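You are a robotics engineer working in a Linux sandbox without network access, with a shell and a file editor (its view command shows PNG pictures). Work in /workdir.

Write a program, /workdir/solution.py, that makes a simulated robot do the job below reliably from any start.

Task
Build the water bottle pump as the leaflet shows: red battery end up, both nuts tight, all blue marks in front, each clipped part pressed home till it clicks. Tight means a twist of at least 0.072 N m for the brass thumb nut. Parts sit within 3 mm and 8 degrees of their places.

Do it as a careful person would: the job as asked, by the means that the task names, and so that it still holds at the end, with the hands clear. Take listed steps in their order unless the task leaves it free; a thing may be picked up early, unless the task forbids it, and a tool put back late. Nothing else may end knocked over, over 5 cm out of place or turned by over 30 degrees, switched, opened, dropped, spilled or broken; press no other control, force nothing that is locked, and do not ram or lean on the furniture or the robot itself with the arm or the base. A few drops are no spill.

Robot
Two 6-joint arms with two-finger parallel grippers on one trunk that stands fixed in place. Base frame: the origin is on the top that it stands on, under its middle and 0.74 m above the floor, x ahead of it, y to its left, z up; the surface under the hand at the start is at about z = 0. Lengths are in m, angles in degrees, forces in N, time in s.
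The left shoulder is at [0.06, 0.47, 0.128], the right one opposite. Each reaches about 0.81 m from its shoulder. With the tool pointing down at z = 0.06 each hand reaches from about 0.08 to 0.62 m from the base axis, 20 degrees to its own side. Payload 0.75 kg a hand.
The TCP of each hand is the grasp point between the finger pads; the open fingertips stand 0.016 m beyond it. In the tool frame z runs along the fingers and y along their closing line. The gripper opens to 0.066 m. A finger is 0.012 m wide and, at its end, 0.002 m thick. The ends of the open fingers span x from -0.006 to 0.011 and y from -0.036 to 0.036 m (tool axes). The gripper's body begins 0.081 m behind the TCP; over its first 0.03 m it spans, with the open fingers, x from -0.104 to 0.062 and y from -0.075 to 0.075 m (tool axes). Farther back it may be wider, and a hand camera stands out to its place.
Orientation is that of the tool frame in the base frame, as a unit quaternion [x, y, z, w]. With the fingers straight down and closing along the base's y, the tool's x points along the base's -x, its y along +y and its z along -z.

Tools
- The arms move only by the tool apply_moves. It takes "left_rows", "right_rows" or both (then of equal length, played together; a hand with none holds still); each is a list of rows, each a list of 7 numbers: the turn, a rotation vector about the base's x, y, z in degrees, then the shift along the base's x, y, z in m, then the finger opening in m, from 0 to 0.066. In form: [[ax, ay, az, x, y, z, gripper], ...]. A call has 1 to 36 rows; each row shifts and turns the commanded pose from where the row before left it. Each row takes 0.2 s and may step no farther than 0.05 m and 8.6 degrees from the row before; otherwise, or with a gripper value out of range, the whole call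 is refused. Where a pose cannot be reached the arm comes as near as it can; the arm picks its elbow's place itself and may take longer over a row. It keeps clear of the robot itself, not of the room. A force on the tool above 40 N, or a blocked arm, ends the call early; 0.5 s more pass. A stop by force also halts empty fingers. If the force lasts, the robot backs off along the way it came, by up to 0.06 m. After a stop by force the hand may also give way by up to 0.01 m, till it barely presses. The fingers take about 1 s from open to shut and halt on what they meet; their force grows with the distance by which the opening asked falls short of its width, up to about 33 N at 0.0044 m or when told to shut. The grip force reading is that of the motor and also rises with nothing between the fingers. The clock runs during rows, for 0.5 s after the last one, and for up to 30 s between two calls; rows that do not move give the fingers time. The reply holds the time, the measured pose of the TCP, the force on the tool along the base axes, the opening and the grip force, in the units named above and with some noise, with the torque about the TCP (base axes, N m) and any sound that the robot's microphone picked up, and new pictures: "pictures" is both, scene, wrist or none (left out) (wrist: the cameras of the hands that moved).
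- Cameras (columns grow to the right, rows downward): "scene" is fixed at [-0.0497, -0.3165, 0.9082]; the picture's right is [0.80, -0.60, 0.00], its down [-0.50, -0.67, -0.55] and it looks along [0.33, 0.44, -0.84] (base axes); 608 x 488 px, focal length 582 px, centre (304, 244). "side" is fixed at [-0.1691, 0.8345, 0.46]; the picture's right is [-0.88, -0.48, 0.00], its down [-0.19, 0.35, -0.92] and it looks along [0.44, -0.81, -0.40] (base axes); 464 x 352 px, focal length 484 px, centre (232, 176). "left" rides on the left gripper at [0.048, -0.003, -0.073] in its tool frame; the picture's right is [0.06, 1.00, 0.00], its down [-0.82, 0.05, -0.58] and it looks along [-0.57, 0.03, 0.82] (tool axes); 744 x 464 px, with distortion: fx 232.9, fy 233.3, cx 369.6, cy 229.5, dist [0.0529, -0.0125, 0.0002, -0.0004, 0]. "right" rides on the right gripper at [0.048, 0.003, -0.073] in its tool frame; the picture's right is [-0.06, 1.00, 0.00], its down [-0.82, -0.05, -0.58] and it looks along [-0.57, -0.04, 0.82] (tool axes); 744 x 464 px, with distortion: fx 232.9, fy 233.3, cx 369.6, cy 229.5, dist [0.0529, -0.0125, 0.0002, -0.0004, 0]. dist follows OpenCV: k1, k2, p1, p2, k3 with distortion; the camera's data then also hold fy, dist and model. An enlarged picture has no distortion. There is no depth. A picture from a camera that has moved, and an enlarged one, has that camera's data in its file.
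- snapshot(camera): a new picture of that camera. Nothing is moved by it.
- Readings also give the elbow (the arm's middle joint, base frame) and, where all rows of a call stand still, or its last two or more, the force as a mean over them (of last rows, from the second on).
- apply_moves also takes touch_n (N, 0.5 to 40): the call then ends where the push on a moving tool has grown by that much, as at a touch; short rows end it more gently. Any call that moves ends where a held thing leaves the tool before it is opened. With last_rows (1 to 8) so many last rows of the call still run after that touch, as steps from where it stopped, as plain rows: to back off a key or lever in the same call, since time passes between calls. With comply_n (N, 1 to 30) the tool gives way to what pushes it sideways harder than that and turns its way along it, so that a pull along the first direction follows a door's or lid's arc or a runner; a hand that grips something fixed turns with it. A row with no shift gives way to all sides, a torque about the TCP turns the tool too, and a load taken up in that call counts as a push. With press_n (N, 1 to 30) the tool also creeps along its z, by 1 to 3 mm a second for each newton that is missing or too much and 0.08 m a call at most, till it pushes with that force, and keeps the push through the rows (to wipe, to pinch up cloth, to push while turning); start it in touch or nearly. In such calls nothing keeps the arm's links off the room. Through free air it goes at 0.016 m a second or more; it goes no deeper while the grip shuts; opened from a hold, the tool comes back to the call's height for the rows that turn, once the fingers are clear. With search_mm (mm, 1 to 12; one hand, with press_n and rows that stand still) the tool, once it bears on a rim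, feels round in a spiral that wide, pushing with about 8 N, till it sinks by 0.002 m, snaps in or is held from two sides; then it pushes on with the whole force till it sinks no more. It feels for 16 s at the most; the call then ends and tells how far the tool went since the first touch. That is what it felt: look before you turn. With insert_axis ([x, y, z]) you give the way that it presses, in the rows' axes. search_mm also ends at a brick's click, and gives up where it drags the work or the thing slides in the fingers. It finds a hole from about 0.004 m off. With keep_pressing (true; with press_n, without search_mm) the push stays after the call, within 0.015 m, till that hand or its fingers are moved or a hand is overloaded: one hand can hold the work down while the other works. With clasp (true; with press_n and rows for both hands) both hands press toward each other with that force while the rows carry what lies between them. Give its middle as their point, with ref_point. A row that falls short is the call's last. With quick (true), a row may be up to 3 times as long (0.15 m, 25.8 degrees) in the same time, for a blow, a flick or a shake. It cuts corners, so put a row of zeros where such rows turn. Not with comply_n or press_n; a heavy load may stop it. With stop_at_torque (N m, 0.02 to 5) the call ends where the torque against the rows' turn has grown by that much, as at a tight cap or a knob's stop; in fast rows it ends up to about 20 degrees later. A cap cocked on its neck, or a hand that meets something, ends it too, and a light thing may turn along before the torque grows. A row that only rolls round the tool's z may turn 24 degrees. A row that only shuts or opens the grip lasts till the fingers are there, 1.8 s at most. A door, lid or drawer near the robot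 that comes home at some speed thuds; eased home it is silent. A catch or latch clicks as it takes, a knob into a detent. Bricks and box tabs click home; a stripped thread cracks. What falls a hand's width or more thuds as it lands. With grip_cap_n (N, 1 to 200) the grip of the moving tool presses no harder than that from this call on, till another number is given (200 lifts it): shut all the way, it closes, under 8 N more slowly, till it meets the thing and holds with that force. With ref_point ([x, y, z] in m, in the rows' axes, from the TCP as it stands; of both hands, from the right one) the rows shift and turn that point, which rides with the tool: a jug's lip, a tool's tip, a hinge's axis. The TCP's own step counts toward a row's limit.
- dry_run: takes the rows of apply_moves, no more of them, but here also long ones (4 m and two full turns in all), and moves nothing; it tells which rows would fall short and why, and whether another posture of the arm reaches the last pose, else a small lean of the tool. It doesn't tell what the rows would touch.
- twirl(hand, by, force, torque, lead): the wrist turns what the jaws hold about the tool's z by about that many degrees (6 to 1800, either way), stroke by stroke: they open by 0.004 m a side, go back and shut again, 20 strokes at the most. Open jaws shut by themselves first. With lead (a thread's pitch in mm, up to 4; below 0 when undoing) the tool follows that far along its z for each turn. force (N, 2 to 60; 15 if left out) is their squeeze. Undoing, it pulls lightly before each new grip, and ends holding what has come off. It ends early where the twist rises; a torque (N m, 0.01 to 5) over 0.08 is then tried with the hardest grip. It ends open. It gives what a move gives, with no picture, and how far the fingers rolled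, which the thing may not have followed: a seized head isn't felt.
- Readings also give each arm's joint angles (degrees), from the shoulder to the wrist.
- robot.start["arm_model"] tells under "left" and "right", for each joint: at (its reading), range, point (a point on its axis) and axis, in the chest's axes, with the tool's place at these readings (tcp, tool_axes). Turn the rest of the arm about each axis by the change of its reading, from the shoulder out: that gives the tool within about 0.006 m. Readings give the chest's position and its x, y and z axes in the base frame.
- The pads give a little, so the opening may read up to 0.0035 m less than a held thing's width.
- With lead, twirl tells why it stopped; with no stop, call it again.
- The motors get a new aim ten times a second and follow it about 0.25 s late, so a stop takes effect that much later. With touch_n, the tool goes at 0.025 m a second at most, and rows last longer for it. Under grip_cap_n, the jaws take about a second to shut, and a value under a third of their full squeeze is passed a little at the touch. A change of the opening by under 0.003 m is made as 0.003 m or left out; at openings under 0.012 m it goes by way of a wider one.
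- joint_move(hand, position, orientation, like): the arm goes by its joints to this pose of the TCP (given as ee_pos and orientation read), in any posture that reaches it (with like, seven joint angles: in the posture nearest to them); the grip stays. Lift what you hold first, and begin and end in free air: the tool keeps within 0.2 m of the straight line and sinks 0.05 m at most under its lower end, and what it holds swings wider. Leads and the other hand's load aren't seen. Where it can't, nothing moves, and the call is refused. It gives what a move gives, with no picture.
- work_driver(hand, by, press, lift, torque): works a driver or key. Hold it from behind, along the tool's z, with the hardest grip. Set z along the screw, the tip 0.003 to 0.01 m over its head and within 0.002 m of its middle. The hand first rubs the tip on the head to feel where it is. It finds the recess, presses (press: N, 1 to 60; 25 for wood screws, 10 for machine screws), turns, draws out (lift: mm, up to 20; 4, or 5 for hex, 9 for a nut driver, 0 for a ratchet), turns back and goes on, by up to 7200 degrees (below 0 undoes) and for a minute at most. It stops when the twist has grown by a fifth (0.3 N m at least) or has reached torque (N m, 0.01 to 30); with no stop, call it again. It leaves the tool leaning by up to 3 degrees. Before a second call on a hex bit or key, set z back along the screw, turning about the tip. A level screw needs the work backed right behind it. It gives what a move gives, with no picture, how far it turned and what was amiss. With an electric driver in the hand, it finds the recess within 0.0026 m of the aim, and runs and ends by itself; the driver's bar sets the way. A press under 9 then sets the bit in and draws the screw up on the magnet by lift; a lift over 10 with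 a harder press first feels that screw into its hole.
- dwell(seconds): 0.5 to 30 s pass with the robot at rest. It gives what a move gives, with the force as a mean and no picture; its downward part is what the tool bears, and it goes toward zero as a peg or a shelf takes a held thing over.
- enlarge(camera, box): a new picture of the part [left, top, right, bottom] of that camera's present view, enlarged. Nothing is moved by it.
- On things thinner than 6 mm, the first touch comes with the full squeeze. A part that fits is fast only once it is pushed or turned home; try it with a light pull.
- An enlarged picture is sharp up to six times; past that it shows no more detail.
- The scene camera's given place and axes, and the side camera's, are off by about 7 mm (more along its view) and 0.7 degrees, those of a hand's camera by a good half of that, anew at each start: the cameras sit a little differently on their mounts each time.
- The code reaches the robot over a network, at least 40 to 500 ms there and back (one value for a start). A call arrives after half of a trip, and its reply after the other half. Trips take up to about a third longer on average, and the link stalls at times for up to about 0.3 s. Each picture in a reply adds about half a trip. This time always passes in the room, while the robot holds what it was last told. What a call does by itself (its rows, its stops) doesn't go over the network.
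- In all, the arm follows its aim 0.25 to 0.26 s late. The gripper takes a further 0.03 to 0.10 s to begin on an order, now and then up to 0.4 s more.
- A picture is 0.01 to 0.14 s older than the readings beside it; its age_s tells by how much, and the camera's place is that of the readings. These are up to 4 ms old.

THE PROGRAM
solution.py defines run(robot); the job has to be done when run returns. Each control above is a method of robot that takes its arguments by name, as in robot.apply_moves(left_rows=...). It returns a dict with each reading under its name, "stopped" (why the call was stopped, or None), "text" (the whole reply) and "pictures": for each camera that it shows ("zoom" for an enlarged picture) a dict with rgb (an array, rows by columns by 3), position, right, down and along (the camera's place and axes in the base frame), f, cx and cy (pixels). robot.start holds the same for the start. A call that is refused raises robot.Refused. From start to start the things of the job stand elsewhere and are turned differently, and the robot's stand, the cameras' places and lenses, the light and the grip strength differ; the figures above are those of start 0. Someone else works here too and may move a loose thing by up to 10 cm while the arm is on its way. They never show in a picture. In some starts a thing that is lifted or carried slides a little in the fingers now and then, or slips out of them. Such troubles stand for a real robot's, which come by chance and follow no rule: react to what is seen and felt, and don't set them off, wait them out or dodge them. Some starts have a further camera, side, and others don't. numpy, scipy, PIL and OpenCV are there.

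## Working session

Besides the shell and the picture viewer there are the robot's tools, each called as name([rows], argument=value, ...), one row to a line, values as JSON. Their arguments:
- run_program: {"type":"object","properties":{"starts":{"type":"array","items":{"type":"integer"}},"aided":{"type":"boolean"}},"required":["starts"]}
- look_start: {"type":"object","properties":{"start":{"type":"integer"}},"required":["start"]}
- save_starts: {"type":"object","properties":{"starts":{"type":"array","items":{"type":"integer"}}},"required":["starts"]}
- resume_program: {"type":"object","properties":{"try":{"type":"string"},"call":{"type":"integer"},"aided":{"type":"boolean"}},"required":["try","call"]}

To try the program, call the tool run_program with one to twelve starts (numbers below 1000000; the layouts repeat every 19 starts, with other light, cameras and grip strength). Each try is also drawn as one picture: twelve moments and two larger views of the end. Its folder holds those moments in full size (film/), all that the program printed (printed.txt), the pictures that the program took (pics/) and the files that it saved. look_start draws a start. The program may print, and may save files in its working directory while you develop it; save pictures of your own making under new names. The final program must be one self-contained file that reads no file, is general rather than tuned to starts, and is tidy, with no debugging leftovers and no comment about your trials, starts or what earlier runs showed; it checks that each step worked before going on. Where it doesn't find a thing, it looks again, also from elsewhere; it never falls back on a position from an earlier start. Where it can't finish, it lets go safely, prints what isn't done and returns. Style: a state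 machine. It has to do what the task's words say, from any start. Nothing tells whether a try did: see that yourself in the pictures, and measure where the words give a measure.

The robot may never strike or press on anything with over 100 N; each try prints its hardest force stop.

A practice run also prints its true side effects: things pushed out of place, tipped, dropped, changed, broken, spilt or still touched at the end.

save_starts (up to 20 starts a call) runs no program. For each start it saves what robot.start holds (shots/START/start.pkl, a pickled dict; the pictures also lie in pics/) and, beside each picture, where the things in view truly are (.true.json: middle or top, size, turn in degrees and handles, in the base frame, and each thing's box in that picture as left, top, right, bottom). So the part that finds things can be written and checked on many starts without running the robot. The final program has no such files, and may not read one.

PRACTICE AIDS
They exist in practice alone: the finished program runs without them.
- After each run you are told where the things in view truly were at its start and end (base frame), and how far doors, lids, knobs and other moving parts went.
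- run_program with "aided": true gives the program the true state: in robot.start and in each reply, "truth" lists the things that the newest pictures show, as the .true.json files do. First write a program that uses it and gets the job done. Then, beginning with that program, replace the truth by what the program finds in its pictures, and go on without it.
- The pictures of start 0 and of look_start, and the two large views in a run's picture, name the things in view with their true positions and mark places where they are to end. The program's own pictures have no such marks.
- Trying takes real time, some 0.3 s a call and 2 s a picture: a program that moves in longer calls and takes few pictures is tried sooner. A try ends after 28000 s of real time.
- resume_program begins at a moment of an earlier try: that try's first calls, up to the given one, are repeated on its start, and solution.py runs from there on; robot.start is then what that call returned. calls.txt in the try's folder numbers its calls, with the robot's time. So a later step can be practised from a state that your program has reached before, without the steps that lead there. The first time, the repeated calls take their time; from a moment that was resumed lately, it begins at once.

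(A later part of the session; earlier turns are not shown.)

```bash
cd /workdir && cat src/f_cell.py src/i_handle.py
```

```text
# ---------------------------------------------------------------------------
# The work cell: what is in the way, and how the hands get about and look
# ---------------------------------------------------------------------------

KEEP_OUT = [lofted((-9, -900, 900, -900, 900), (-300, -900, 900, -900, 900)),
            lofted((0, -155, 115, -310, 310), (-99, -155, 115, -310, 310)),
            lofted((-9, 168, 400, -340, 160), (270, 316, 400, -340, 160)),
            lofted((-9, 122, 400, 187, 600), (80, 122, 400, 187, 600)),
            lofted((-9, -170, 400, 362, 600), (48, -170, 400, 362, 600))]
UNSEEN = lofted((-9, -400, 400, -600, 600), (150, -400, 400, -600, 600))
TRUNK = [lofted((0, -60, 60, -60, 60), (900, -160, 60, -160, 160)),
         *(lofted((0, -100, 135, y - 85, y + 85), (100, -100, 120, y - 70, y + 70)) for y in (-470, 470))]
FOREARM_RADIUS = 0.05
GAZE = unit(np.array([0, -0.5, 1]))


def attitudes(*tilts):
    """Tool poses that lean from straight down by each tilt, every way and with every roll."""
    return np.array([turn(EZ, way) @ turn(EX, tilt) @ turn(EZ, roll - way) @ pose(DOWN)
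                     for tilt in tilts for way in range(0, 360 if tilt else 1, 30) for roll in range(0, 360, 20)])


STEEP, SHALLOW = attitudes(0, 15, 30, 45), attitudes(40, 55, 70)


class Obstacles:
    CELL = 0.016

    def __init__(self, points, zones):
        cells, self.cell_of = np.unique(np.round(points / self.CELL), axis=0, return_inverse=True)
        self.points, self.cells, self.zones = points, cells * self.CELL, zones

    def gap_to(self, thing, points, T, enough):
        """How far a thing at the pose T, with its own points, is from the obstacles; `enough` at the most."""
        R, p = T[:3, :3], T[:3, 3]
        gap = min(enough, self.zones.distance(apply(T, points)).min())
        if gap > -3 * MM:
            near = thing.distance((self.cells - p) @ R) < gap + 0.87 * self.CELL
            if near.any():
                gap = min(gap, thing.distance((self.points[near[self.cell_of.ravel()]] - p) @ R).min())
        return gap

    def hand_gap(self, T, opening, enough=0.02):
        hand = hand_hulls(round(opening / MM))
        return self.gap_to(hand, hand.points, T, enough)

    def body_gap(self, body, enough=0.02):
        return self.gap_to(body.shape, body.shape.hull[::3], body.T, enough)

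    def forearm_gap(self, arm, q):
        forearm = arm.forearm(q)
        return min(self.zones.distance(forearm).min(), norm(self.cells - forearm[:, None]).min()) - FOREARM_RADIUS

    def arm_gap(self, arm, q, enough=0.02):
        """The same for an arm at the readings q, with what it holds."""
        T = arm.calibration.tool(q)
        gap = self.hand_gap(T, max(arm.opening, arm.width), min(self.forearm_gap(arm, q), enough))
        return self.body_gap(Body(arm.part.shape, T @ arm.hold), gap) if arm.part else gap


class Cell:
    """The arms, the board with the pump's base (its pose is `frame`) and the parts."""

    def __init__(self, robot):
        self.robot = robot
        self.arms = [Arm(robot, "left"), Arm(robot, "right")]
        self.parts = [Part(KINDS[name].shape, None, name, shift(0, y * MM, z * MM)) for name, y, z in STEPS]
        self.fixtures, self.frame, self.zones = [], None, None

    def lay_out(self, frame, surveyed):
        self.frame = frame
        self.fixtures = [Body(shape, frame) for shape in (BOARD, BASE, *HOLDERS)]
        self.zones = Hulls(*(apply(frame, zone) for zone in KEEP_OUT + [UNSEEN] * (not surveyed)), *TRUNK)

    @property
    def base(self):
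        return self.fixtures[1]

    def other(self, arm):
        return self.arms[arm is self.arms[0]]

    def bodies(self, without=()):
        """The fixtures and those parts whose places are known and that no hand holds."""
        held = [arm.part for arm in self.arms]
        return self.fixtures + [part for part in self.parts if part.T is not None and part not in (*held, *without)]

    def obstacles(self, without=(), arm=None):
        """What the hands have to keep off; for a given arm that includes the other one."""
        points = [apply(body.T, body.shape.hull) for body in self.bodies(without)[1:]]
        if arm:
            other = self.other(arm)
            points.append(apply(other.T, other.hand.shape.points))
            points += [ball(point, FOREARM_RADIUS) for point in other.forearm(other.q)]
            if other.part and other.part not in without:
                points.append(apply(other.T @ other.hold, other.part.shape.hull))
        return Obstacles(np.vstack(points), self.zones)

    def route(self, arm, q, obstacles):
        """Joint readings that lead clear of everything to q, by as low a way as there is, or None."""
        def leg_is_clear(a, b):
            length = np.abs(b - a) @ [0.6, 0.6, 0.45, 0.25, 0.25, 0.12]
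            for t in sorted(spaced(length, 0.02), key=lambda t: abs(t - 0.5)):
                here = a + t * (b - a)
                needed = min(0.018, *(gap - 1.5 * MM + 0.03 * np.abs(here - end).max() for end, gap in ends))
                if obstacles.arm_gap(arm, here, needed) < needed:
                    return False
            return True

        def raised(end):
            T, above = arm.calibration.tool(end), [(0.0, end)]
            inward = unit((arm.chain.shoulder - T[:3, 3]) * [1, 1, 0])
            for height, pull in itertools.product((0.03, 0.06, 0.1, 0.15, 0.22), (0, 0.6, -0.4)):
                over, room = arm.joints(shift(*(height * (EZ + pull * inward))) @ T)
                if room > 2 * DEG:
                    above.append((height * (1 + abs(pull)), over))
            waist_out = np.eye(6)[0] * np.sign(arm.chain.shoulder[1]) * 12 * DEG
            above += [(cost + 0.12, over + waist_out) for cost, over in above[:5:4]]
            return above

        ends = [(end, obstacles.arm_gap(arm, end)) for end in (arm.q, q)]
        pairs = sorted(itertools.product(raised(arm.q), raised(q)), key=lambda pair: pair[0][0] + pair[1][0])
        checked, ends_only, by_home = {}, [], [self.home(arm)]
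        for between, ((_, a), (_, b)) in itertools.product((ends_only, by_home), pairs):
            for leg in ((arm.q, a), (b, q), *itertools.pairwise([a, *between, b])):
                key = tuple(map(id, leg))
                if key not in checked:
                    checked[key] = leg_is_clear(*leg)
                if not checked[key]:
                    break
            else:
                return [a, *between, b, q]
        return None

    def travel(self, arm, goals, must=True):
        """Take the arm to the first of some joint readings that it can get to; tell whether it got to one."""
        obstacles = self.obstacles(arm=arm)
        for q in itertools.islice(goals, 6):
            path = self.route(arm, q, obstacles)
            if path:
                arm.follow(path)
                return True
        if must:
            raise Trouble(f"the {arm.name} arm has no clear way")
        return False

    def home(self, arm):
        return arm.joints(pose(DOWN, (0.29, arm.chain.shoulder[1], 0.25)))[0]

    def park(self, arm):
        if not arm.part and np.abs(arm.q - self.home(arm)).max() > 8 * DEG:
            self.travel(arm, [self.home(arm)])

    def viewpoints(self, arm, target, distance, leans):
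        """Tool poses and joint readings at which the hand's camera sees the target past the fingers."""
        poses = leans.copy()
        poses[:, :3, 3] = target - leans[:, :3, :3] @ apply(arm.calibration.mount, distance * GAZE)
        q, room = arm.joints(poses)
        return poses[room > 4 * DEG], q[room > 4 * DEG]

    def calibrate(self, arm, count=12):
        """Learn the arm's errors from views of the base, each chosen to tell as much as possible."""
        calibration, known = arm.calibration, self.frame @ shift(z=0.045)
        target, tried, misses = apply(self.frame, 0.06 * EZ), [], 0
        floor, greys = apply(self.frame, level_grid((-0.14, 0.1), (-0.16, 0.16), 0.01)), []
        obstacles = self.obstacles(arm=arm)
        for attempt in range(2 * count):
            unsure = len(calibration.sightings) < 3
            choices = np.vstack([self.viewpoints(arm, target, distance, STEEP[(attempt + k) % 5::5])[1]
                                 for k, distance in enumerate((0.32, 0.36) if unsure else (0.23, 0.28, 0.35))])
            merits = [np.linalg.slogdet(calibration.doubt(q, known[:3, 3]))[1] - 0.8 * np.abs(q - arm.q).max()
                      - sum(5 * (np.abs(q - old).max() < 0.5) for old in tried) for q in choices]
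            self.travel(arm, (q for q in choices[np.argsort(merits)[::-1]] if obstacles.arm_gap(arm, q) > 0.015))
            tried.append(arm.q)
            doubt = calibration.doubt(arm.q, known[:3, 3]) + spread_of(0.7 + 0.5 * misses, 2 + 6 * misses)
            reach, seen = 1.8 * np.sqrt(np.trace(doubt[3:, 3:])), known
            for reach in [reach, 0.012] if reach > 0.015 else [reach]:
                frame = seen @ inv(known) @ self.frame
                view = arm.view(ball(apply(frame, 0.06 * EZ), 0.068 + reach))
                fit = fit_bodies([view], [Body(body.shape, frame) for body in self.fixtures], seen, doubt, reach,
                                 tries=8 if reach > 0.01 else 2, guesses=40 if reach > 0.01 else 4)
                seen, doubt = fit.T, spread_of(2, 8)
            trace("calibrate", arm.name, reach / MM, fit.score, twist_between(known, fit.T) / UNITS)
            misses = min(misses + 1, 4) if fit.score < 0.5 else 0
            if not misses:
                calibration.add(arm.q, inv(view.T) @ fit.T, known, fit.spread)
                greys.extend(view.colours(floor[view.shows(floor)]))
                if len(calibration.sightings) >= count and norm(fit.T[:3, 3] - known[:3, 3]) < 2 * MM:
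                    arm.grey = np.median(greys, axis=0)
                    return
        raise Trouble(f"the {arm.name} arm could not be calibrated")


# ---------------------------------------------------------------------------
# Handling: taking parts up and putting them down
# ---------------------------------------------------------------------------

class Handler(Scout):
    def clear_distance(self, arm, tool, way, least):
        """How far the tool has to go from a pose along a way to be well clear of things, as far as the arm reaches."""
        obstacles, best = self.obstacles([arm.part], arm), (-np.inf, 0.0)
        for distance in (least / 2, *(least + np.arange(0, 0.1, 0.008))):
            q, room = arm.joints(shift(*distance * way) @ tool)
            if room < 0:
                break
            best = max(best, (obstacles.arm_gap(arm, q, 0.008) - 0.03 * distance - (distance < least), distance))
        return best[1]

    def close_in(self, arm, tool, way, least, stop):
        """Travel to where the hand is clear before a pose, and go on along the way till `stop` is left."""
        self.park(self.other(arm))
        distance = self.clear_distance(arm, tool, -way, least)
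        self.travel(arm, [arm.joints(shift(*-distance * way) @ tool)[0]])
        stops = np.linspace(max(distance - 0.008, stop), stop, 1 + max(0, int((distance - stop + 0.006) / 0.018)))
        arm.approach(tool, way, stops / MM)

    def back_off(self, arm, way, least):
        arm.slide(self.clear_distance(arm, arm.T, way, least) * way, free=False)

    def take(self, part, touch):
        """Grip a part, after a last look whether it is still there, and lift it or have the other hand let go."""
        arm, giver, grasp, part.T = touch.arm, self.other(touch.arm), touch.grasp, touch.T
        arm.opening, way = touch.opening, touch.tool[:3, 2]
        self.close_in(arm, touch.tool, way, STANDOFF, 0.024)
        view = arm.view(ball(part.middle, part.shape.radius + 6 * MM))
        fit = fit_part([view], part.shape, part.T, spread_of(0.3, 0.4), 2 * MM, self.screens(arm, [part]))
        trace("last look", part.name, fit.score, twist_between(part.T, fit.T) / UNITS)
        keep([view], "last", part.name, fit.T)
        if fit.score < 0.3:
            raise Trouble(f"the {part.name} has been moved")
        part.T = fit.T
        goal = part.T @ grasp.T
        arm.approach(goal, way, [15, 9, 4, 0])
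        for _ in range(3):
            if (apply(goal, FINGERTIP) - apply(arm.T, FINGERTIP)) @ way > 0.8 * MM:
                arm.approach(goal, way, [-0.4])
        arm.relax()
        arm.grip(0)
        trace("gripped", arm.width / MM, grasp.width / MM, arm.reply[arm.name + "_grip_force"])
        if arm.width < 0.5 * MM or abs(arm.width - grasp.width + MM) > 3.2 * MM:
            self.let_go(arm, touch.opening)
            raise Trouble(f"the fingers missed the {part.name}")
        # The closing fingers centre the part and square it up; the rest of the hand's offset stays.
        offset = twist_between(shift(*FINGERTIP), inv(arm.T) @ goal @ shift(*FINGERTIP)) * [0, 1, 0, 1, 0, 1]
        arm.part, arm.grasp = part, grasp
        arm.hold = nudged(shift(*FINGERTIP), offset) @ shift(*-FINGERTIP) @ inv(grasp.T)
        if giver.part:
            self.let_go(giver, giver.width + 0.012)
        else:
            self.back_off(arm, EZ, 0.02)
        self.measure_hold(arm)

    def measure_hold(self, arm):
        """Find how the part sits in the fingers, where it may have slid."""
        part, load = arm.part, arm.load
        if arm.width < 0.5 * MM:
            raise Trouble(f"the {part.name} has slipped out of the fingers")
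        view = arm.view(ball(load.middle, part.shape.radius + 7 * MM))
        load, lever = arm.load, arm.load.middle - apply(arm.T, FINGERTIP - 4 * MM * EZ)
        askew = 5 if arm.grasp.is_pinch else 1
        snug, slid = (fit_part([view], part.shape, load.T, spread_of([askew, turned, askew / 2], [moved, 0.3, moved], arm.T[:3, :3], lever),
                               (2 + 2 * moved) * MM, [], guesses=4 * turned) for turned, moved in ((3, 0.6), (8, 3)))
        fit = slid if merit(slid) > 1.2 * merit(snug) else snug
        trace("hold", part.name, snug.score, slid.score, fit.count, twist_between(arm.hold, inv(arm.T) @ fit.T) / UNITS, arm.width / MM)
        keep([view], "hold", part.name, fit.T)
        arm.hold = inv(arm.T) @ fit.T

    def let_go(self, arm, opening):
        arm.relax()
        arm.grip(opening)
        if arm.part:
            arm.part.T, arm.part = arm.load.T, None
        self.back_off(arm, -arm.T[:3, 2], 0.02)

    def sink(self, arm, point, place):
        """Lower a point of the tool toward a place till it bears on something; tell how far above the place that is."""
        step, free = 4 * MM, None
        while True:
            miss = place - apply(arm.T, point)
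            arm.slide(-step * EZ, 0.03, np.r_[0, 0, 0, miss[:2], 0], point, free=False)
            height = apply(arm.T, point)[2] - place[2]
            advance = -miss[2] - height
            free = arm.force[2] if free is None else free
            trace("  sink", step / MM, (apply(arm.T, point) - place) / MM, arm.force, arm.heard)
            if height < -2.5 * MM or arm.force[2] > free + 8 or advance < 1.2 * MM and step > 6 * MM:
                return height
            step = 6.5 * MM if advance < 1.2 * MM else np.clip(min(1.5 * advance, height), 4 * MM, 9 * MM)

    def put_down(self, touch):
        arm = touch.arm
        self.close_in(arm, touch.tool, -EZ, 0.02, 0.012)
        self.measure_hold(arm)
        goal = touch.T @ inv(arm.hold)
        arm.approach(goal, -EZ, [8, 5, 2])
        self.sink(arm, FINGERTIP, apply(goal, FINGERTIP))
        self.let_go(arm, touch.opening)

    def shove(self, part, touch, move):
        arm = touch.arm
        arm.opening = touch.opening
        self.close_in(arm, touch.tool, touch.tool[:3, 2], STANDOFF, 0)
        part.T = shift(*move) @ part.T
        arm.approach(part.T @ touch.grasp.T, unit(move), np.linspace(norm(move) / MM, 0, 2 + int(norm(move) / 0.02)))
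        self.back_off(arm, -arm.T[:3, 2], 0.02)

    def hand_over(self, given, taken):
        giver, part = given.arm, given.arm.part
        self.park(taken.arm)
        self.travel(giver, [giver.joints(given.tool)[0]])
        self.measure_hold(giver)
        views = self.close_ups(taken.arm, giver.load, giver.load.middle, part.shape.radius + 0.01, steep=False)
        fit = fit_part(views, part.shape, giver.load.T, spread_of(3, 2), 4 * MM, [giver.hand], guesses=12)
        trace("meeting", fit.score, twist_between(giver.load.T, fit.T) / UNITS)
        keep(views, "meeting", part.name, fit.T)
        taken.T, giver.hold = fit.T, inv(giver.T) @ fit.T
        self.take(part, taken)
```

```bash
cd /workdir && cat src/g_find.py
```

```text
# ---------------------------------------------------------------------------
# Finding loose parts
# ---------------------------------------------------------------------------

# The cues in the order of search, each with the size of its spots.
CUES = {"green": 0.04, "red": 0.015, "sky": 0.03, "brass": 0.014, "cream": 0.024, "dark": 0.056, None: 0.024}
WORK_AREA = Hulls(lofted((-9, -330, 185, -480, 375), (25, -330, 185, -480, 375)))
CLUTTER = [Hulls(zone).points for zone in KEEP_OUT[2:]]
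STANDS = [points[points[:, 2] < 0.12] for points in (Hulls(zone).points for zone in TRUNK)]


def floor_height(frame, point):
    """The height of the board or, beside it, of the table."""
    return frame[2, 3] - BOARD_TOP * (BOARD.distance(apply(inv(frame), [point]) * [1, 1, 0])[0] > 1 * MM)


def floor_scale(view, frame):
    """Pixels per metre on the board in the middle of a view."""
    return view.f * view.ray(complex(*view.clear.shape[::-1]) / 2)[2] / (frame[2, 3] - view.eye[2])


def silhouette(view, bodies, margin):
    """A mask of the bodies, wider by so many pixels."""
    mask = np.zeros_like(view.clear)
    for body in bodies:
        for solid in body.shape.solids:
            corners = apply(solid.at, solid.rims[0]) if solid.rims.size else solid.box
            cv2.fillConvexPoly(mask, view.outline(apply(body.T, corners)), 1)
    return cv2.dilate(mask, np.ones((3 + 2 * int(margin),) * 2))


def unexplained(view, cue, frame, known):
    """How much each pixel of the work area shows of a paint or, without one, of edges, apart from the known bodies."""
    free, scale = np.zeros_like(view.clear), floor_scale(view, frame)
    cv2.fillConvexPoly(free, view.outline(apply(frame, WORK_AREA.points)), 1)
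    for points in [apply(frame, zone) for zone in CLUTTER] + STANDS:
        cv2.fillConvexPoly(free, view.outline(points), 0)
    free *= cv2.erode(view.clear, np.ones((7, 7))) * (1 - silhouette(view, known[1:], 1.5 * MM * scale))
    if cue:
        return free * likeness(log_colour(cv2.blur(view.rgb, (3, 3))) - view.grey, cue).astype(np.float32)
    rims = apply(frame @ BOARD.solids[0].at, BOARD.solids[0].rims[0]).reshape(2, -1, 3)
    cv2.polylines(free, [view.outline(rim) for rim in rims], True, 0, 4 + int(1.5 * MM * scale))
    return cv2.dilate(free * (norm(view.levels[0]) > 0.6), np.ones((1 + int(1.2 * MM * scale),) * 2))


def clues(marks, size):
    """Strengths and pixels of the spots, about so many pixels wide, where the marks are densest."""
    density, found = cv2.GaussianBlur(marks[::2, ::2], (0, 0), 0.19 * size), []
    while len(found) < 5 and density.max() > 0.2:
        row, column = np.unravel_index(density.argmax(), density.shape)
        found.append((density.max(), 2 * complex(column, row)))
        cv2.circle(density, (int(column), int(row)), int(0.6 * size), 0, -1)
    return found


def explained_share(view, marks, pixel, body):
    """How much of the patch of marks at a pixel a body accounts for."""
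    scale = view.scale(body.middle)
    labels = cv2.connectedComponents(np.uint8(cv2.GaussianBlur(marks, (0, 0), 4 * MM * scale) > 0.17))[1]
    patch = marks * (labels == labels[int(pixel.imag), int(pixel.real)])
    return (patch * silhouette(view, [body], 2 * MM * scale)).sum() / (patch.sum() + 1)


def placings(kind, frame, view, ray):
    """Scores and poses of ways in which the kind could lie with its telling paint on the ray."""
    shape = kind.shape
    anchors = [shape.points[shape.paints == kind.cue].mean(0)] if kind.cue else [
        part.mean(0) for part in np.array_split(shape.points, int(1 + shape.radius / 0.02))]
    reach = 4 * MM + (0.45 if kind.cue in (None, "dark") else 0.25) * shape.radius
    for tilt in kind.tilts:
        yaws = 1 if kind.round and tilt % 180 == 0 else int(np.clip(shape.radius / 0.0012, 12, 36))
        for yaw in np.arange(yaws) * 360 / yaws:
            edges = None
            for anchor in anchors:
                T = turn(EZ, yaw) @ turn(EY, tilt) @ shift(*-anchor)
                height, place = -apply(T, shape.hull)[:, 2].min(), frame[:3, 3]
                for _ in range(2):
                    place = view.eye + ray * (floor_height(frame, place) + height - view.eye[2]) / ray[2]
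                T = shift(*place) @ T
                if edges is None:
                    edges, origin = visible_edges(view, [Body(shape, T)], most=80, border=300), T[:3, 3]
                if edges.shape[1] > 8:
                    for score, move in best_shifts(view, edges[0] + T[:3, 3] - origin, edges[1], reach):
                        yield score * edges.shape[1] ** 0.2, shift(*(move - ray * move[2] / ray[2])) @ T


def fit_part(views, shape, T, spread, reach, others, **options):
    """Fit a part about its middle; the score tells how well both its edges and its paints match."""
    middle = shift(*shape.middle)
    fit = fit_bodies(views, [Body(shape, T)], T @ middle, spread, reach, others, **options)
    fit.T = fit.T @ inv(middle)
    fit.score *= paint_match(views, Body(shape, fit.T), others) ** 0.7
    return fit


def ranged(views, shape, T, ray):
    """T moved along a ray to where the views agree with it best."""
    steps, scores = np.arange(-0.022, 0.012, 0.001), 0
    for view in views:
        points, tangents = visible_edges(view, [Body(shape, T)], most=110, border=300)
        if len(points):
            edges = view.blurred(0.5 * MM * view.scale(T[:3, 3]))
            scores += response(edges, *view.trace(points + steps[:, None, None] * ray, tangents)).mean(1)
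    return shift(*steps[np.argmax(scores - 2 * np.abs(steps))] * ray) @ T


def merit(fit):
    """A fit's worth beside fits of other shapes or poses: the more edges it explains, the better."""
    return fit.score * (fit.count / fit.views) ** 0.25


def recognise(views, kind, frame, known, ray):
    """The best fit of the kind to what the first view shows along the ray; the other views have to agree."""
    shape, view = kind.shape, views[0]
    starts = sorted(placings(kind, frame, view, ray), key=lambda start: -start[0])[:16]
    starts.sort(key=lambda start: -start[0] * (0.2 + paint_match([view], Body(shape, start[1]))))
    best = Fit(None, 0.0, 0, None)
    for _, T in starts[:6]:
        middle = apply(T, shape.middle)
        seconds = [other for other in views[1:] if other.shows(ball(middle, 0.4 * shape.radius)).all()][:2]
        near = [body for body in known[1:] if any(in_line(body, other.eye, middle, shape.radius) for other in (view, *seconds))]
        fit = fit_part([view], shape, T, spread_of(7, [6, 6, 4]), 0.15 * shape.radius, near, tries=2, guesses=12)
        if seconds and fit.score > 0.6 * best.score + 0.1:
            T = ranged(seconds, shape, fit.T, unit(middle - view.eye))
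            fit = fit_part([view, *seconds], shape, T, spread_of(10, 6), 0, near)
        best = max(best, fit, key=merit)
    return best


def settled(views, shape, fit, others):
    """The fit again, but level, if the part as good as lies or stands level."""
    up = fit.T[2, :3]
    level = unit(up * (np.abs(up) > 0.12))
    if shape is SPOUT or angle(up, level) < 1e-3:
        return fit
    T = shift(*apply(fit.T, shape.middle)) @ pose(fit.T[:3, :3] @ swing(level, up)) @ shift(*-shape.middle)
    again = fit_part(views, shape, T, spread_of([0.02, 0.02, 2], 1), 0, others)
    return again if again.score > 0.93 * fit.score else fit


def in_line(body, eye, target, radius):
    """Whether a body may hide some of a ball round the target."""
    ray = unit(target - eye)
    along = np.clip((body.middle - eye) @ ray, 0, norm(target - eye))
    return norm(body.middle - eye - along * ray) < body.shape.radius + radius


TILES = [(x, y, 0) for y, way in ((0.26, 1), (0, -1), (-0.26, 1)) for x in (-0.19, -0.04, 0.11)[::way]]
SLANTS = [EZ, *(rot(EZ * way * DEG) @ unit(np.array([-0.5, 0, 1])) for way in (0, 120, 240))]


class Scout(Cell):
    """A cell that can find its parts."""

    def nearest_arm(self, target):
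        return min(self.arms, key=lambda arm: norm(target - arm.chain.shoulder))

    def look(self, arm, target, radius, distance, cost, leans=STEEP):
        """A view of a ball round the target; `cost` rates the camera's attitudes and its directions from the target."""
        self.park(self.other(arm))
        obstacles = self.obstacles(arm=arm)
        for farther in (0, 0.04, 0.1):
            poses, q = self.viewpoints(arm, target, distance + farther, leans)
            costs = cost(poses[:, :3, :3], unit((poses @ arm.calibration.mount)[:, :3, 3] - target))
            q = q[np.argsort(costs + 0.15 * np.abs(q - arm.q).max(1))[:150]]
            if self.travel(arm, (goal for goal in q if obstacles.arm_gap(arm, goal) > 0.012), must=farther == 0.1):
                return arm.view(ball(target, radius))

    def overlook(self, target, slant=EZ):
        """A wide view of the table round the target."""
        return self.look(self.nearest_arm(target), target, 0.105, 0.38,
                         lambda R, ways: 2 * norm(ways - slant) - 0.7 * np.abs(R[:, 1, 1]))

    def identify(self, views):
        """Give the missing parts the poses that best explain spots in the views."""
        keep(views, "identify", [(p.name, p.T) for p in self.parts], self.frame)
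        for cue, size in CUES.items():
            tried = []
            while len(tried) < 12 and (missing := {part.name: part for part in self.missing() if part.kind.cue == cue}):
                known = self.bodies()
                marks = {view: unexplained(view, cue, self.frame, known) for view in views}
                spots = [(strength * view.centrality(pixel), view, pixel) for view in views
                         for strength, pixel in clues(marks[view], size * floor_scale(view, self.frame))
                         if not any(view is old and abs(pixel - old_pixel) < 25 for old, old_pixel in tried)]
                if not spots:
                    break
                _, view, pixel = max(spots, key=lambda spot: spot[0])
                tried.append((view, pixel))
                ordered, rated = sorted(views, key=lambda other: other is not view), []
                for part in missing.values():
                    fit = recognise(ordered, part.kind, self.frame, known, view.ray(pixel))
                    if fit.score > 0.2:
                        share = explained_share(view, marks[view], pixel, Body(part.shape, fit.T))
                        trace("identify", part.name, fit.score, fit.views, share, fit.T[:3, 3] / MM)
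                        fit.score *= 0.6 + 0.4 * share
                        rated.append((merit(fit) * (1 + share), fit, part))
                if rated:
                    _, fit, part = max(rated, key=lambda rating: rating[0])
                    if fit.score > 0.32:
                        trace("identified", part.name)
                        part.T, part.mark_seen = fit.T, False

    def missing(self):
        return [part for part in self.parts if part.T is None]

    def survey(self):
        self.identify([self.overlook(apply(self.frame, tile)) for tile in TILES])
        self.lay_out(self.frame, surveyed=True)

    def search(self, part, focus):
        """Look for a missing part, from the focus outward and then again from other sides."""
        tiles = sorted(apply(self.frame, TILES), key=lambda tile: norm(tile - focus))
        for slant in SLANTS:
            for target in [focus * [1, 1, 0], *tiles]:
                self.identify([self.overlook(target, slant)])
                if part.T is not None:
                    return
        raise Trouble(f"the {part.name} is nowhere to be seen")

    def screens(self, arm, without):
        """What may hide things from an arm's camera."""
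        return [self.other(arm).hand, *(body for body in self.bodies()[1:] if body not in without)]

    def close_ups(self, arm, body, target, radius, steep=True):
        """Two views, from well apart, of a ball round the target, with as little as may be hiding the body."""
        leans, slope = (STEEP, 0.83) if steep else (SHALLOW, 0.45)
        screens = [other for other in self.screens(arm, [body]) if norm(other.middle - body.middle) < other.shape.radius + 0.1]
        points = apply(body.T, body.shape.hull[::len(body.shape.hull) // 9])
        views = []

        def cost(R, ways):
            eyes, spots = np.repeat(target + 0.25 * ways, len(points), axis=0), np.tile(points, (len(ways), 1))
            hidden = np.zeros(len(spots), bool)
            for screen in screens:
                hidden |= screen.hides(spots, eyes)
            return (3 * hidden.reshape(len(ways), -1).mean(1) + 1.5 * np.abs(ways[:, 2] - slope)
                    + sum(2.5 * np.maximum(np.abs(ways @ unit(view.eye - target)) - 0.55, 0) for view in views))

        for _ in range(2):
            views.append(self.look(arm, target, radius, 0.11 + 1.6 * radius, cost, leans))
        return views

    def inspect(self, part):
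        """Measure a loose part's pose closely; it is missing again if it is not where it was thought to be."""
        middle, others = part.middle, self.bodies([part])
        arm = self.nearest_arm(middle)
        views = self.close_ups(arm, part, middle, part.shape.radius + 0.012)
        fits = [fit_part(views, part.shape, part.T, spread_of(10, 4), 6 * MM, others[1:], guesses=12),
                *(recognise(views[::way], part.kind, self.frame, others, unit(middle - views[::way][0].eye)) for way in (1, -1))]
        fit = settled(views, part.shape, max(fits, key=lambda fit: merit(fit) * fit.views), others[1:])
        trace("inspect", part.name, fit.score, np.array([f.score for f in fits]), (apply(fit.T, part.shape.middle) - middle) / MM, fit.T[2, :3])
        keep(views, "inspect", part.name, fit.T)
        part.T = fit.T if fit.score > 0.4 and fit.views == 2 else None
        if part.T is None:
            self.search(part, middle)
            raise Trouble(f"the {part.name} was not where it was expected")
        if part.name == "shell":
            self.find_mark(arm, part, views)

    def find_mark(self, arm, part, views):
        """The shell looks the same four ways round but for its blue mark, which may be underneath."""
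        part.mark_seen = False
        for side in (part.T, part.T @ turn(EZ, 180)):
            outward = -side[:3, 0]
            if outward[2] < -0.5:
                continue
            face = part.middle + SHELL.high[0] * outward
            view = max(views, key=lambda view: unit(view.eye - face) @ outward)
            if unit(view.eye - face) @ outward < 0.3:
                view = self.look(arm, face, 0.07, 0.25, lambda R, ways: 2 * norm(ways - unit(outward + EZ)))
            for T in (side, side @ SHELL_TURNS[1]):
                blue = likeness(view.colours(apply(T, SHELL_MARK)), "blue").mean()
                trace("mark", blue, unit(view.eye - face) @ outward)
                keep([view], "mark", part.name, T)
                if blue > 0.3:
                    part.T, part.mark_seen = T, True
                    return
```

```bash
cd /workdir && cat src/h_plan.py
```

```text
# ---------------------------------------------------------------------------
# Planning: which hand takes a part how, and where it has to be put down on the way
# ---------------------------------------------------------------------------

STANDOFF, HEADROOM = 0.032, 0.014
SPINS = np.array([turn(EZ, spin) for spin in range(0, 360, 15)])
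MEETINGS = np.vstack([shift(*spot) @ attitudes(0, 20, 40, 65, 90)[k::2] @ pose(DOWN)
                      for k, spot in enumerate([(0.27, 0.03, 0.28), (0.3, 0.12, 0.31)])])
SHOVES = np.arange(0.008, 0.12, 0.012)
HERE, SEAT = 0, 1


def tilts(tools):
    return np.arccos(np.clip(-tools[..., 2, 2], -1, 1)) / (45 * DEG)


def posture_costs(arm, tools):
    """What speaks against tool poses: their tilt, and a lack of room for the joints."""
    lowest = (tools[..., 2, :3] @ np.vstack(PALM).T).min(-1) + tools[..., 2, 3]
    room = np.zeros_like(lowest)
    possible = (lowest > 4 * MM) & (tilts(tools) < 1.6)
    if possible.any():
        room[possible] = arm.joints(tools[possible])[1]
    return np.where(room > 3 * DEG, 0.3 * tilts(tools) ** 2 + np.exp(-np.abs(room) / (9 * DEG)), np.inf)


def hands_gap(given, taken):
    """The room between a hand that holds a part and the hand that comes to take it."""
    giver = Body(hand_hulls(round(given.width / MM + 8)), given.T)
    takers = [Body(hand_hulls(round(taken.width / MM + 14)), taken.T @ shift(z=-back)) for back in (0, 0.015, 0.03)]
    return min(one.distance(apply(other.T, other.shape.points)).min()
               for taker in takers for one, other in itertools.permutations((giver, taker)))


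@dataclass
class Touch:
    """A hand on a part whose pose is T, and how wide the hand opens there."""
    arm: Arm
    grasp: Grasp
    T: np.ndarray
    at_seat: bool = False
    in_air: bool = False
    opening: float = 0.0

    @property
    def tool(self):
        return self.T @ self.grasp.T


class Planner:
    """The cheapest chain of grasps from where a part is to its seat; room is only checked along promising chains.

    Costs are kept for each station (a pose of the part), pair (an arm with a grasp) and spin (a symmetry of the part)."""

    REGRASP = 0.9

    def __init__(self, cell, part, seat):
        self.cell, self.part, self.obstacles = cell, part, cell.obstacles([part])
        holder = next((arm for arm in cell.arms if arm.part is part), None)
        grounded = [holder.load.T if holder else part.T, seat, *self.rests()]
        self.stations = np.array([*grounded, *(MEETINGS @ shift(*-part.shape.middle) if part.kind.passed else ())])
        self.in_air = np.arange(len(self.stations)) >= len(grounded)
        self.spins = SPINS if part.kind.round else SHELL_TURNS[:1 + (part.name == "shell" and not part.mark_seen)]
        self.grasps = ([replace(holder.grasp, T=inv(holder.hold), cost=0)] if holder else []) + part.kind.grasps
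        self.pairs = list(itertools.product(cell.arms, self.grasps))
        self.takers = np.flatnonzero([grasp.final for _, grasp in self.pairs])
        self.clashes = np.array([[0 if giver is not taker and taken.final and not given.final else np.inf
                                  for taker, taken in self.pairs] for giver, given in self.pairs])
        self.costs, self.checked = self.rough_costs(np.arange(len(self.stations))), {}
        if holder:
            held = cell.arms.index(holder) * len(self.grasps)
            self.costs[HERE], self.costs[:, len(self.grasps) - held] = np.inf, np.inf
            self.costs[HERE, held, 0], self.checked[HERE, held, 0] = 0, None

    def rests(self):
        """Poses in which the part could be put down at a few free spots."""
        frame, shape, spots = self.cell.frame, self.part.shape, []
        grid = apply(frame, level_grid((-0.21, 0.08), (-0.24, 0.25), 0.015))
        gaps = norm((grid[:, None] - self.obstacles.cells)[..., :2]).min(1)
        stretch = np.max([norm((grid - arm.chain.shoulder)[:, :2]) for arm in self.cell.arms], axis=0)
        for spot in grid[np.argsort(0.4 * stretch - np.minimum(gaps, shape.radius + 0.04) + 0.3 * np.abs(grid[:, 0] - 0.25))]:
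            heights = {floor_height(frame, point) for point in ball(spot, 0.5 * shape.radius + 0.008)}
            if len(heights) == 1 and all(norm(spot - other) > 0.06 for other in spots):
                spots.append(np.r_[spot[:2], heights.pop()])
            if len(spots) == 7:
                break
        for tilt in self.part.kind.rests:
            for yaw in range(0, 1 if self.part.kind.round and tilt == 0 else 360, 20):
                T = turn(EZ, yaw) @ turn(EY, tilt) @ shift(*-shape.middle)
                T = shift(z=-apply(T, shape.hull)[:, 2].min()) @ T
                yield from (shift(*spot) @ T for spot in spots)

    def rough_costs(self, stations):
        """The costs at some stations before the room round the hand is checked."""
        holds, costs, final, pinch = map(np.array, zip(*((grasp.T, grasp.cost, grasp.final, grasp.is_pinch) for grasp in self.grasps)))
        tools = self.stations[stations, None, None] @ self.spins @ holds[:, None]
        barred = np.outer(stations == SEAT, ~final) | np.outer(self.in_air[stations], pinch)
        costs = np.where(barred, np.inf, costs)[..., None] + (stations == SEAT)[:, None, None] * tilts(tools) ** 2
        return np.hstack([costs + posture_costs(arm, tools) for arm in self.cell.arms])

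    def extra_cost(self, touch):
        """What the lack of room round a touch adds to its cost; this also chooses its opening."""
        arm, tool, obstacles = touch.arm, touch.tool, self.obstacles
        back, up = (0.02, HEADROOM + self.part.kind.entry * MM) if touch.at_seat else (STANDOFF, STANDOFF)
        way = np.array([shift(z=2 * MM) @ tool, *(T for t in (0.5, 1) for T in (tool @ shift(z=-t * back), shift(z=t * up) @ tool))])
        q, room = arm.joints(way)
        if room.min() < 2 * DEG or obstacles.forearm_gap(arm, q[0]) < 0:
            return np.inf
        best = np.inf
        for margin in np.array([3] if touch.at_seat else [7, 4.5, 2.5]) * MM:
            opening = float(np.clip(touch.grasp.width + 2 * margin, 0.013, WIDE_OPEN))
            margin = (opening - touch.grasp.width) / 2
            if 2 * np.exp(-margin / (2 * MM)) < best and obstacles.hand_gap(tool, opening, MM) > 0:
                gaps = np.array([obstacles.hand_gap(T, opening, 0.012) for T in way])
                cost = 2 * np.exp(-min(margin, gaps[0] + MM, *gaps[1:]) / (2 * MM)) + 0.2 * np.exp(-gaps / (5 * MM)).sum()
                if gaps.min() > 0.7 * MM and cost < best:
                    best, touch.opening = cost, opening
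        return max(0, best - (0.5 if touch.at_seat else 0.15))

    def is_free(self, T):
        return self.obstacles.body_gap(Body(self.part.shape, shift(z=4 * MM) @ T), 4 * MM) > 2.5 * MM

    def check(self, station, pair, spin):
        touch = Touch(*self.pairs[pair], self.stations[station] @ self.spins[spin], station == SEAT, self.in_air[station])
        self.checked[station, pair, spin] = touch
        if station > SEAT and not self.is_free(touch.T):
            self.costs[station] = np.inf
        else:
            self.costs[station, pair, spin] += self.extra_cost(touch)

    def cheapest(self):
        """The cost of the cheapest chain, and the stations and pairs along it."""
        edges = self.costs.min(2)
        meetings = self.in_air & np.isfinite(edges[:, self.takers] + edges[SEAT, self.takers]).any(1)
        passing = ((edges + edges[SEAT])[meetings][:, None, self.takers] + self.clashes[:, self.takers]).min(2)
        to_go, steps = edges[SEAT], []
        for _ in range(3):
            offers = edges + np.where(self.in_air[:, None], edges[SEAT], to_go)
            via = edges + offers.min(1)[:, None] + self.REGRASP
            via[meetings] = edges[meetings] + passing + self.REGRASP
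            via[HERE], via[SEAT] = np.inf, edges[SEAT]
            to_go = via.min(0)
            steps.insert(0, (via, offers))
        pair = (edges[HERE] + to_go).argmin()
        cost, chain = edges[HERE, pair] + to_go[pair], [(HERE, pair)]
        for via, offers in steps:
            station = via[:, pair].argmin()
            if station == SEAT:
                break
            chain.append((station, pair))
            pair = (offers[station] + (self.clashes[pair] if self.in_air[station] else 0)).argmin()
            chain.append((station, pair))
        return cost, chain + [(SEAT, pair)]

    def plan(self):
        """The cost and the touches along the way, taking hold and letting go in turn; none if there is no way."""
        while True:
            cost, chain = self.cheapest()
            if np.isinf(cost):
                return cost, []
            keys = [(station, pair, self.costs[station, pair].argmin()) for station, pair in chain]
            unchecked = [key for key in keys if key not in self.checked]
            passing = tuple(pair for station, pair in chain if self.in_air[station])
            if passing and hands_gap(*(self.pairs[pair][1] for pair in passing)) < 4.5 * MM:
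                self.clashes[passing] = np.inf
            elif not unchecked:
                return cost, [self.checked[key] for key in keys]
            for key in unchecked:
                self.check(*key)

    def taking_cost(self, T, limit):
        """The least cost, up to a limit, of taking the part from a pose."""
        self.stations[HERE] = T
        costs = self.rough_costs(np.array([HERE]))[0]
        for pair, spin in zip(*np.unravel_index(costs.argsort(None), costs.shape)):
            if costs[pair, spin] < limit:
                limit = min(limit, costs[pair, spin] + self.extra_cost(Touch(*self.pairs[pair], T @ self.spins[spin])))
        return limit

    def pusher(self, way, length):
        """A touch behind the part from which the fingertips can push it along a way, or None."""
        start, points = self.part.T, apply(self.part.T, self.part.shape.points)
        rear = points[np.argmin(points @ way + 3 * norm(np.cross(points - points.mean(0), way)))]
        tools = shift(*rear) @ STEEP[STEEP[:, :3, 2] @ way > -0.1] @ shift(*-FINGERTIP)
        moves = np.array([shift(*mark * way) for mark in np.linspace(length, -0.02, 5)])
        choices = [(cost, arm, tool) for arm in self.cell.arms
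                   for cost, tool in zip(posture_costs(arm, moves[:, None] @ tools).max(0), tools) if cost < 1]
        for _, arm, tool in sorted(choices, key=lambda choice: choice[0] - choice[2][:3, 2] @ way):
            touches = [Touch(arm, Grasp(inv(start) @ tool, 0, 0, False), move @ start) for move in moves]
            if all(self.extra_cost(touch) < 1.2 for touch in touches):
                if Body(hand_hulls(14), touches[-1].tool).distance(points).min() > 4 * MM:
                    return touches[-1]
        return None

    def shove(self):
        """The touch and the move that best push a low part to where it is much easier to take, or None."""
        start, middle, found = self.part.T, self.part.middle, None
        *width, height = np.ptp(apply(start, self.part.shape.hull), axis=0)
        best = self.taking_cost(start, 4) - 1.2 if height < max(width) else 0
        level = unit(max(start[:3, 1:3].T * [1, 1, 0], key=norm))
        for slant, quarter in itertools.product((0, -18, 18, -36, 36), range(4)):
            way = rot(EZ * (90 * quarter + slant) * DEG) @ level
            for length in list(itertools.takewhile(lambda length: self.is_free(shift(*length * way) @ start), SHOVES))[1:]:
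                drop = np.ptp([floor_height(self.cell.frame, point) for point in (middle, *ball(middle + length * way, 0.01))])
                effort = 4 * length + 0.01 * abs(slant) + 60 * drop
                cost = effort + self.taking_cost(shift(*length * way) @ start, best - effort)
                if cost < best - 0.01 and (touch := self.pusher(way, length + 5 * MM)):
                    best, found = cost, (touch, (length + 5 * MM) * way)
        if found:
            trace("shove", self.part.name, best, found[1] / MM, describe(found[0]))
        return found
```

```bash
cd /workdir && sed -n 1,284p src/d_vision.py | grep -nE "^(def|class|[A-Z_]+ =)|^    def |\"\"\"" ; cat ed.py; cat show.py | head -50
```

```text
7:def camera_pose(picture):
12:def sample(image, pixels):
13:    """Bilinear samples at pixels given as column + i row; zero outside the image."""
20:def response(field_, pixels, normals):
21:    """How strongly an edge field shows an edge across the given normals."""
27:ANY = (-999, 999)
28:PAINTS = {"red": (ANY, (0.5, 2), (-8, 16)), "brass": (ANY, (0.55, 2), (38, 62)), "cream": (ANY, (0.17, 0.48), (34, 52)),
34:def log_colour(rgb):
38:def likeness(colours, paint):
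39:    """How well log colours match a paint, from 0 to 1."""
48:class View:
49:    """A picture without distortion, the pose T of its camera and its field of colour edges.
51:    Pixels are complex numbers.  The field holds each edge's strength at twice its angle."""
53:    def __init__(self, picture, T, masks=(), grey=0.0):
69:    def eye(self):
72:    def blurred(self, sigma):
78:    def local(self, points):
81:    def project(self, points):
85:    def ray(self, pixel):
89:    def centrality(self, pixel):
90:        """1 well inside the picture, less toward its border."""
94:    def outline(self, points):
95:        """The convex outline of those points that lie before the camera."""
100:    def colours(self, points):
103:    def scale(self, points):
104:        """Pixels per metre at the points."""
107:    def trace(self, points, tangents):
108:        """Pixels of edge points and the unit normals of the edges in the picture."""
113:    def shows(self, points):
116:    def nearest_edges(self, pixels, normals, spread):
117:        """For each point the offset along its normal of the likeliest edge, and that edge's clarity."""
130:def unhidden(view, points, outward, bodies):
137:def visible_edges(view, bodies, others=(), most=500, border=60):
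138:    """Points and tangents of the bodies' edges that the view should show."""
153:def paint_match(views, body, others=()):
154:    """How well the faces that the views should show have their paints; small patches count for more."""
169:def spread_of(turns, shifts, axes=np.eye(3), lever=np.zeros(3)):
170:    """Covariance of a twist from deviations (degrees, mm) along `axes`, turning about a point at -lever."""
179:class Fit:
187:def refine(sights, start, prior, spread, widths=(1.5, 1.2, 0.8, 0.5, 0.3, 0.2)):
188:    """Robust least squares for the pose of edges; sights are (view, points, tangents) in the edges' frame."""
224:def best_shifts(view, points, tangents, reach):
225:    """Scores and shifts across the line of sight, up to `reach`, that lay edges well onto the picture."""
239:def scattered(spread, count):
240:    """Twists drawn from a covariance, the first of them zero."""
246:def fit_bodies(views, bodies, frame, spread, reach, others=(), tries=3, guesses=1):
247:    """Fit the pose of a frame that carries the bodies; they may lie `reach` off in the first view."""
248:    def sights_at(T):
270:def board_guesses(view):
271:    """Fits of the board to a picture that shows the table, the best first."""
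def sub(f,a,b,n=1):
    import glob
    f=glob.glob(f'/workdir/src/{f}*')[0];s=open(f).read();assert s.count(a)>=1,(f,a);open(f,'w').write(s.replace(a,b) if n==0 else s.replace(a,b,n))
def between(f,a,z,b):
    import glob
    f=glob.glob(f'/workdir/src/{f}*')[0];s=open(f).read();i=s.index(a);j=s.index(z,i) if z else len(s);open(f,'w').write(s[:i]+b+s[j:])
from dev import *
# show.py run kinds(comma) [names] [max]
ims=[];r=sys.argv[1];tags=sys.argv[2].split(',');names=sys.argv[3] if len(sys.argv)>3 else '';sl=eval('slice('+sys.argv[4]+')') if len(sys.argv)>4 else slice(None)
for r in r.split(','):
  for d in [d for d in kept(r) if d['tag'][0] in tags and (not names or d['tag'][1] in names)][sl]:
    t=d['tag']
    for v in d['views']:
        im=draw(asview(v),[Body(BASE if t[0]=='pump' else KINDS[t[1]].shape,t[2])],crop=False,size=560)[:,90:-90].copy()
        cv2.putText(im,f"{r} {d['call']} {t[0]} {t[1]}",(4,14),0,.5,(0,255,255));ims.append(im)
tile(ims,'v/a.png',4)
```

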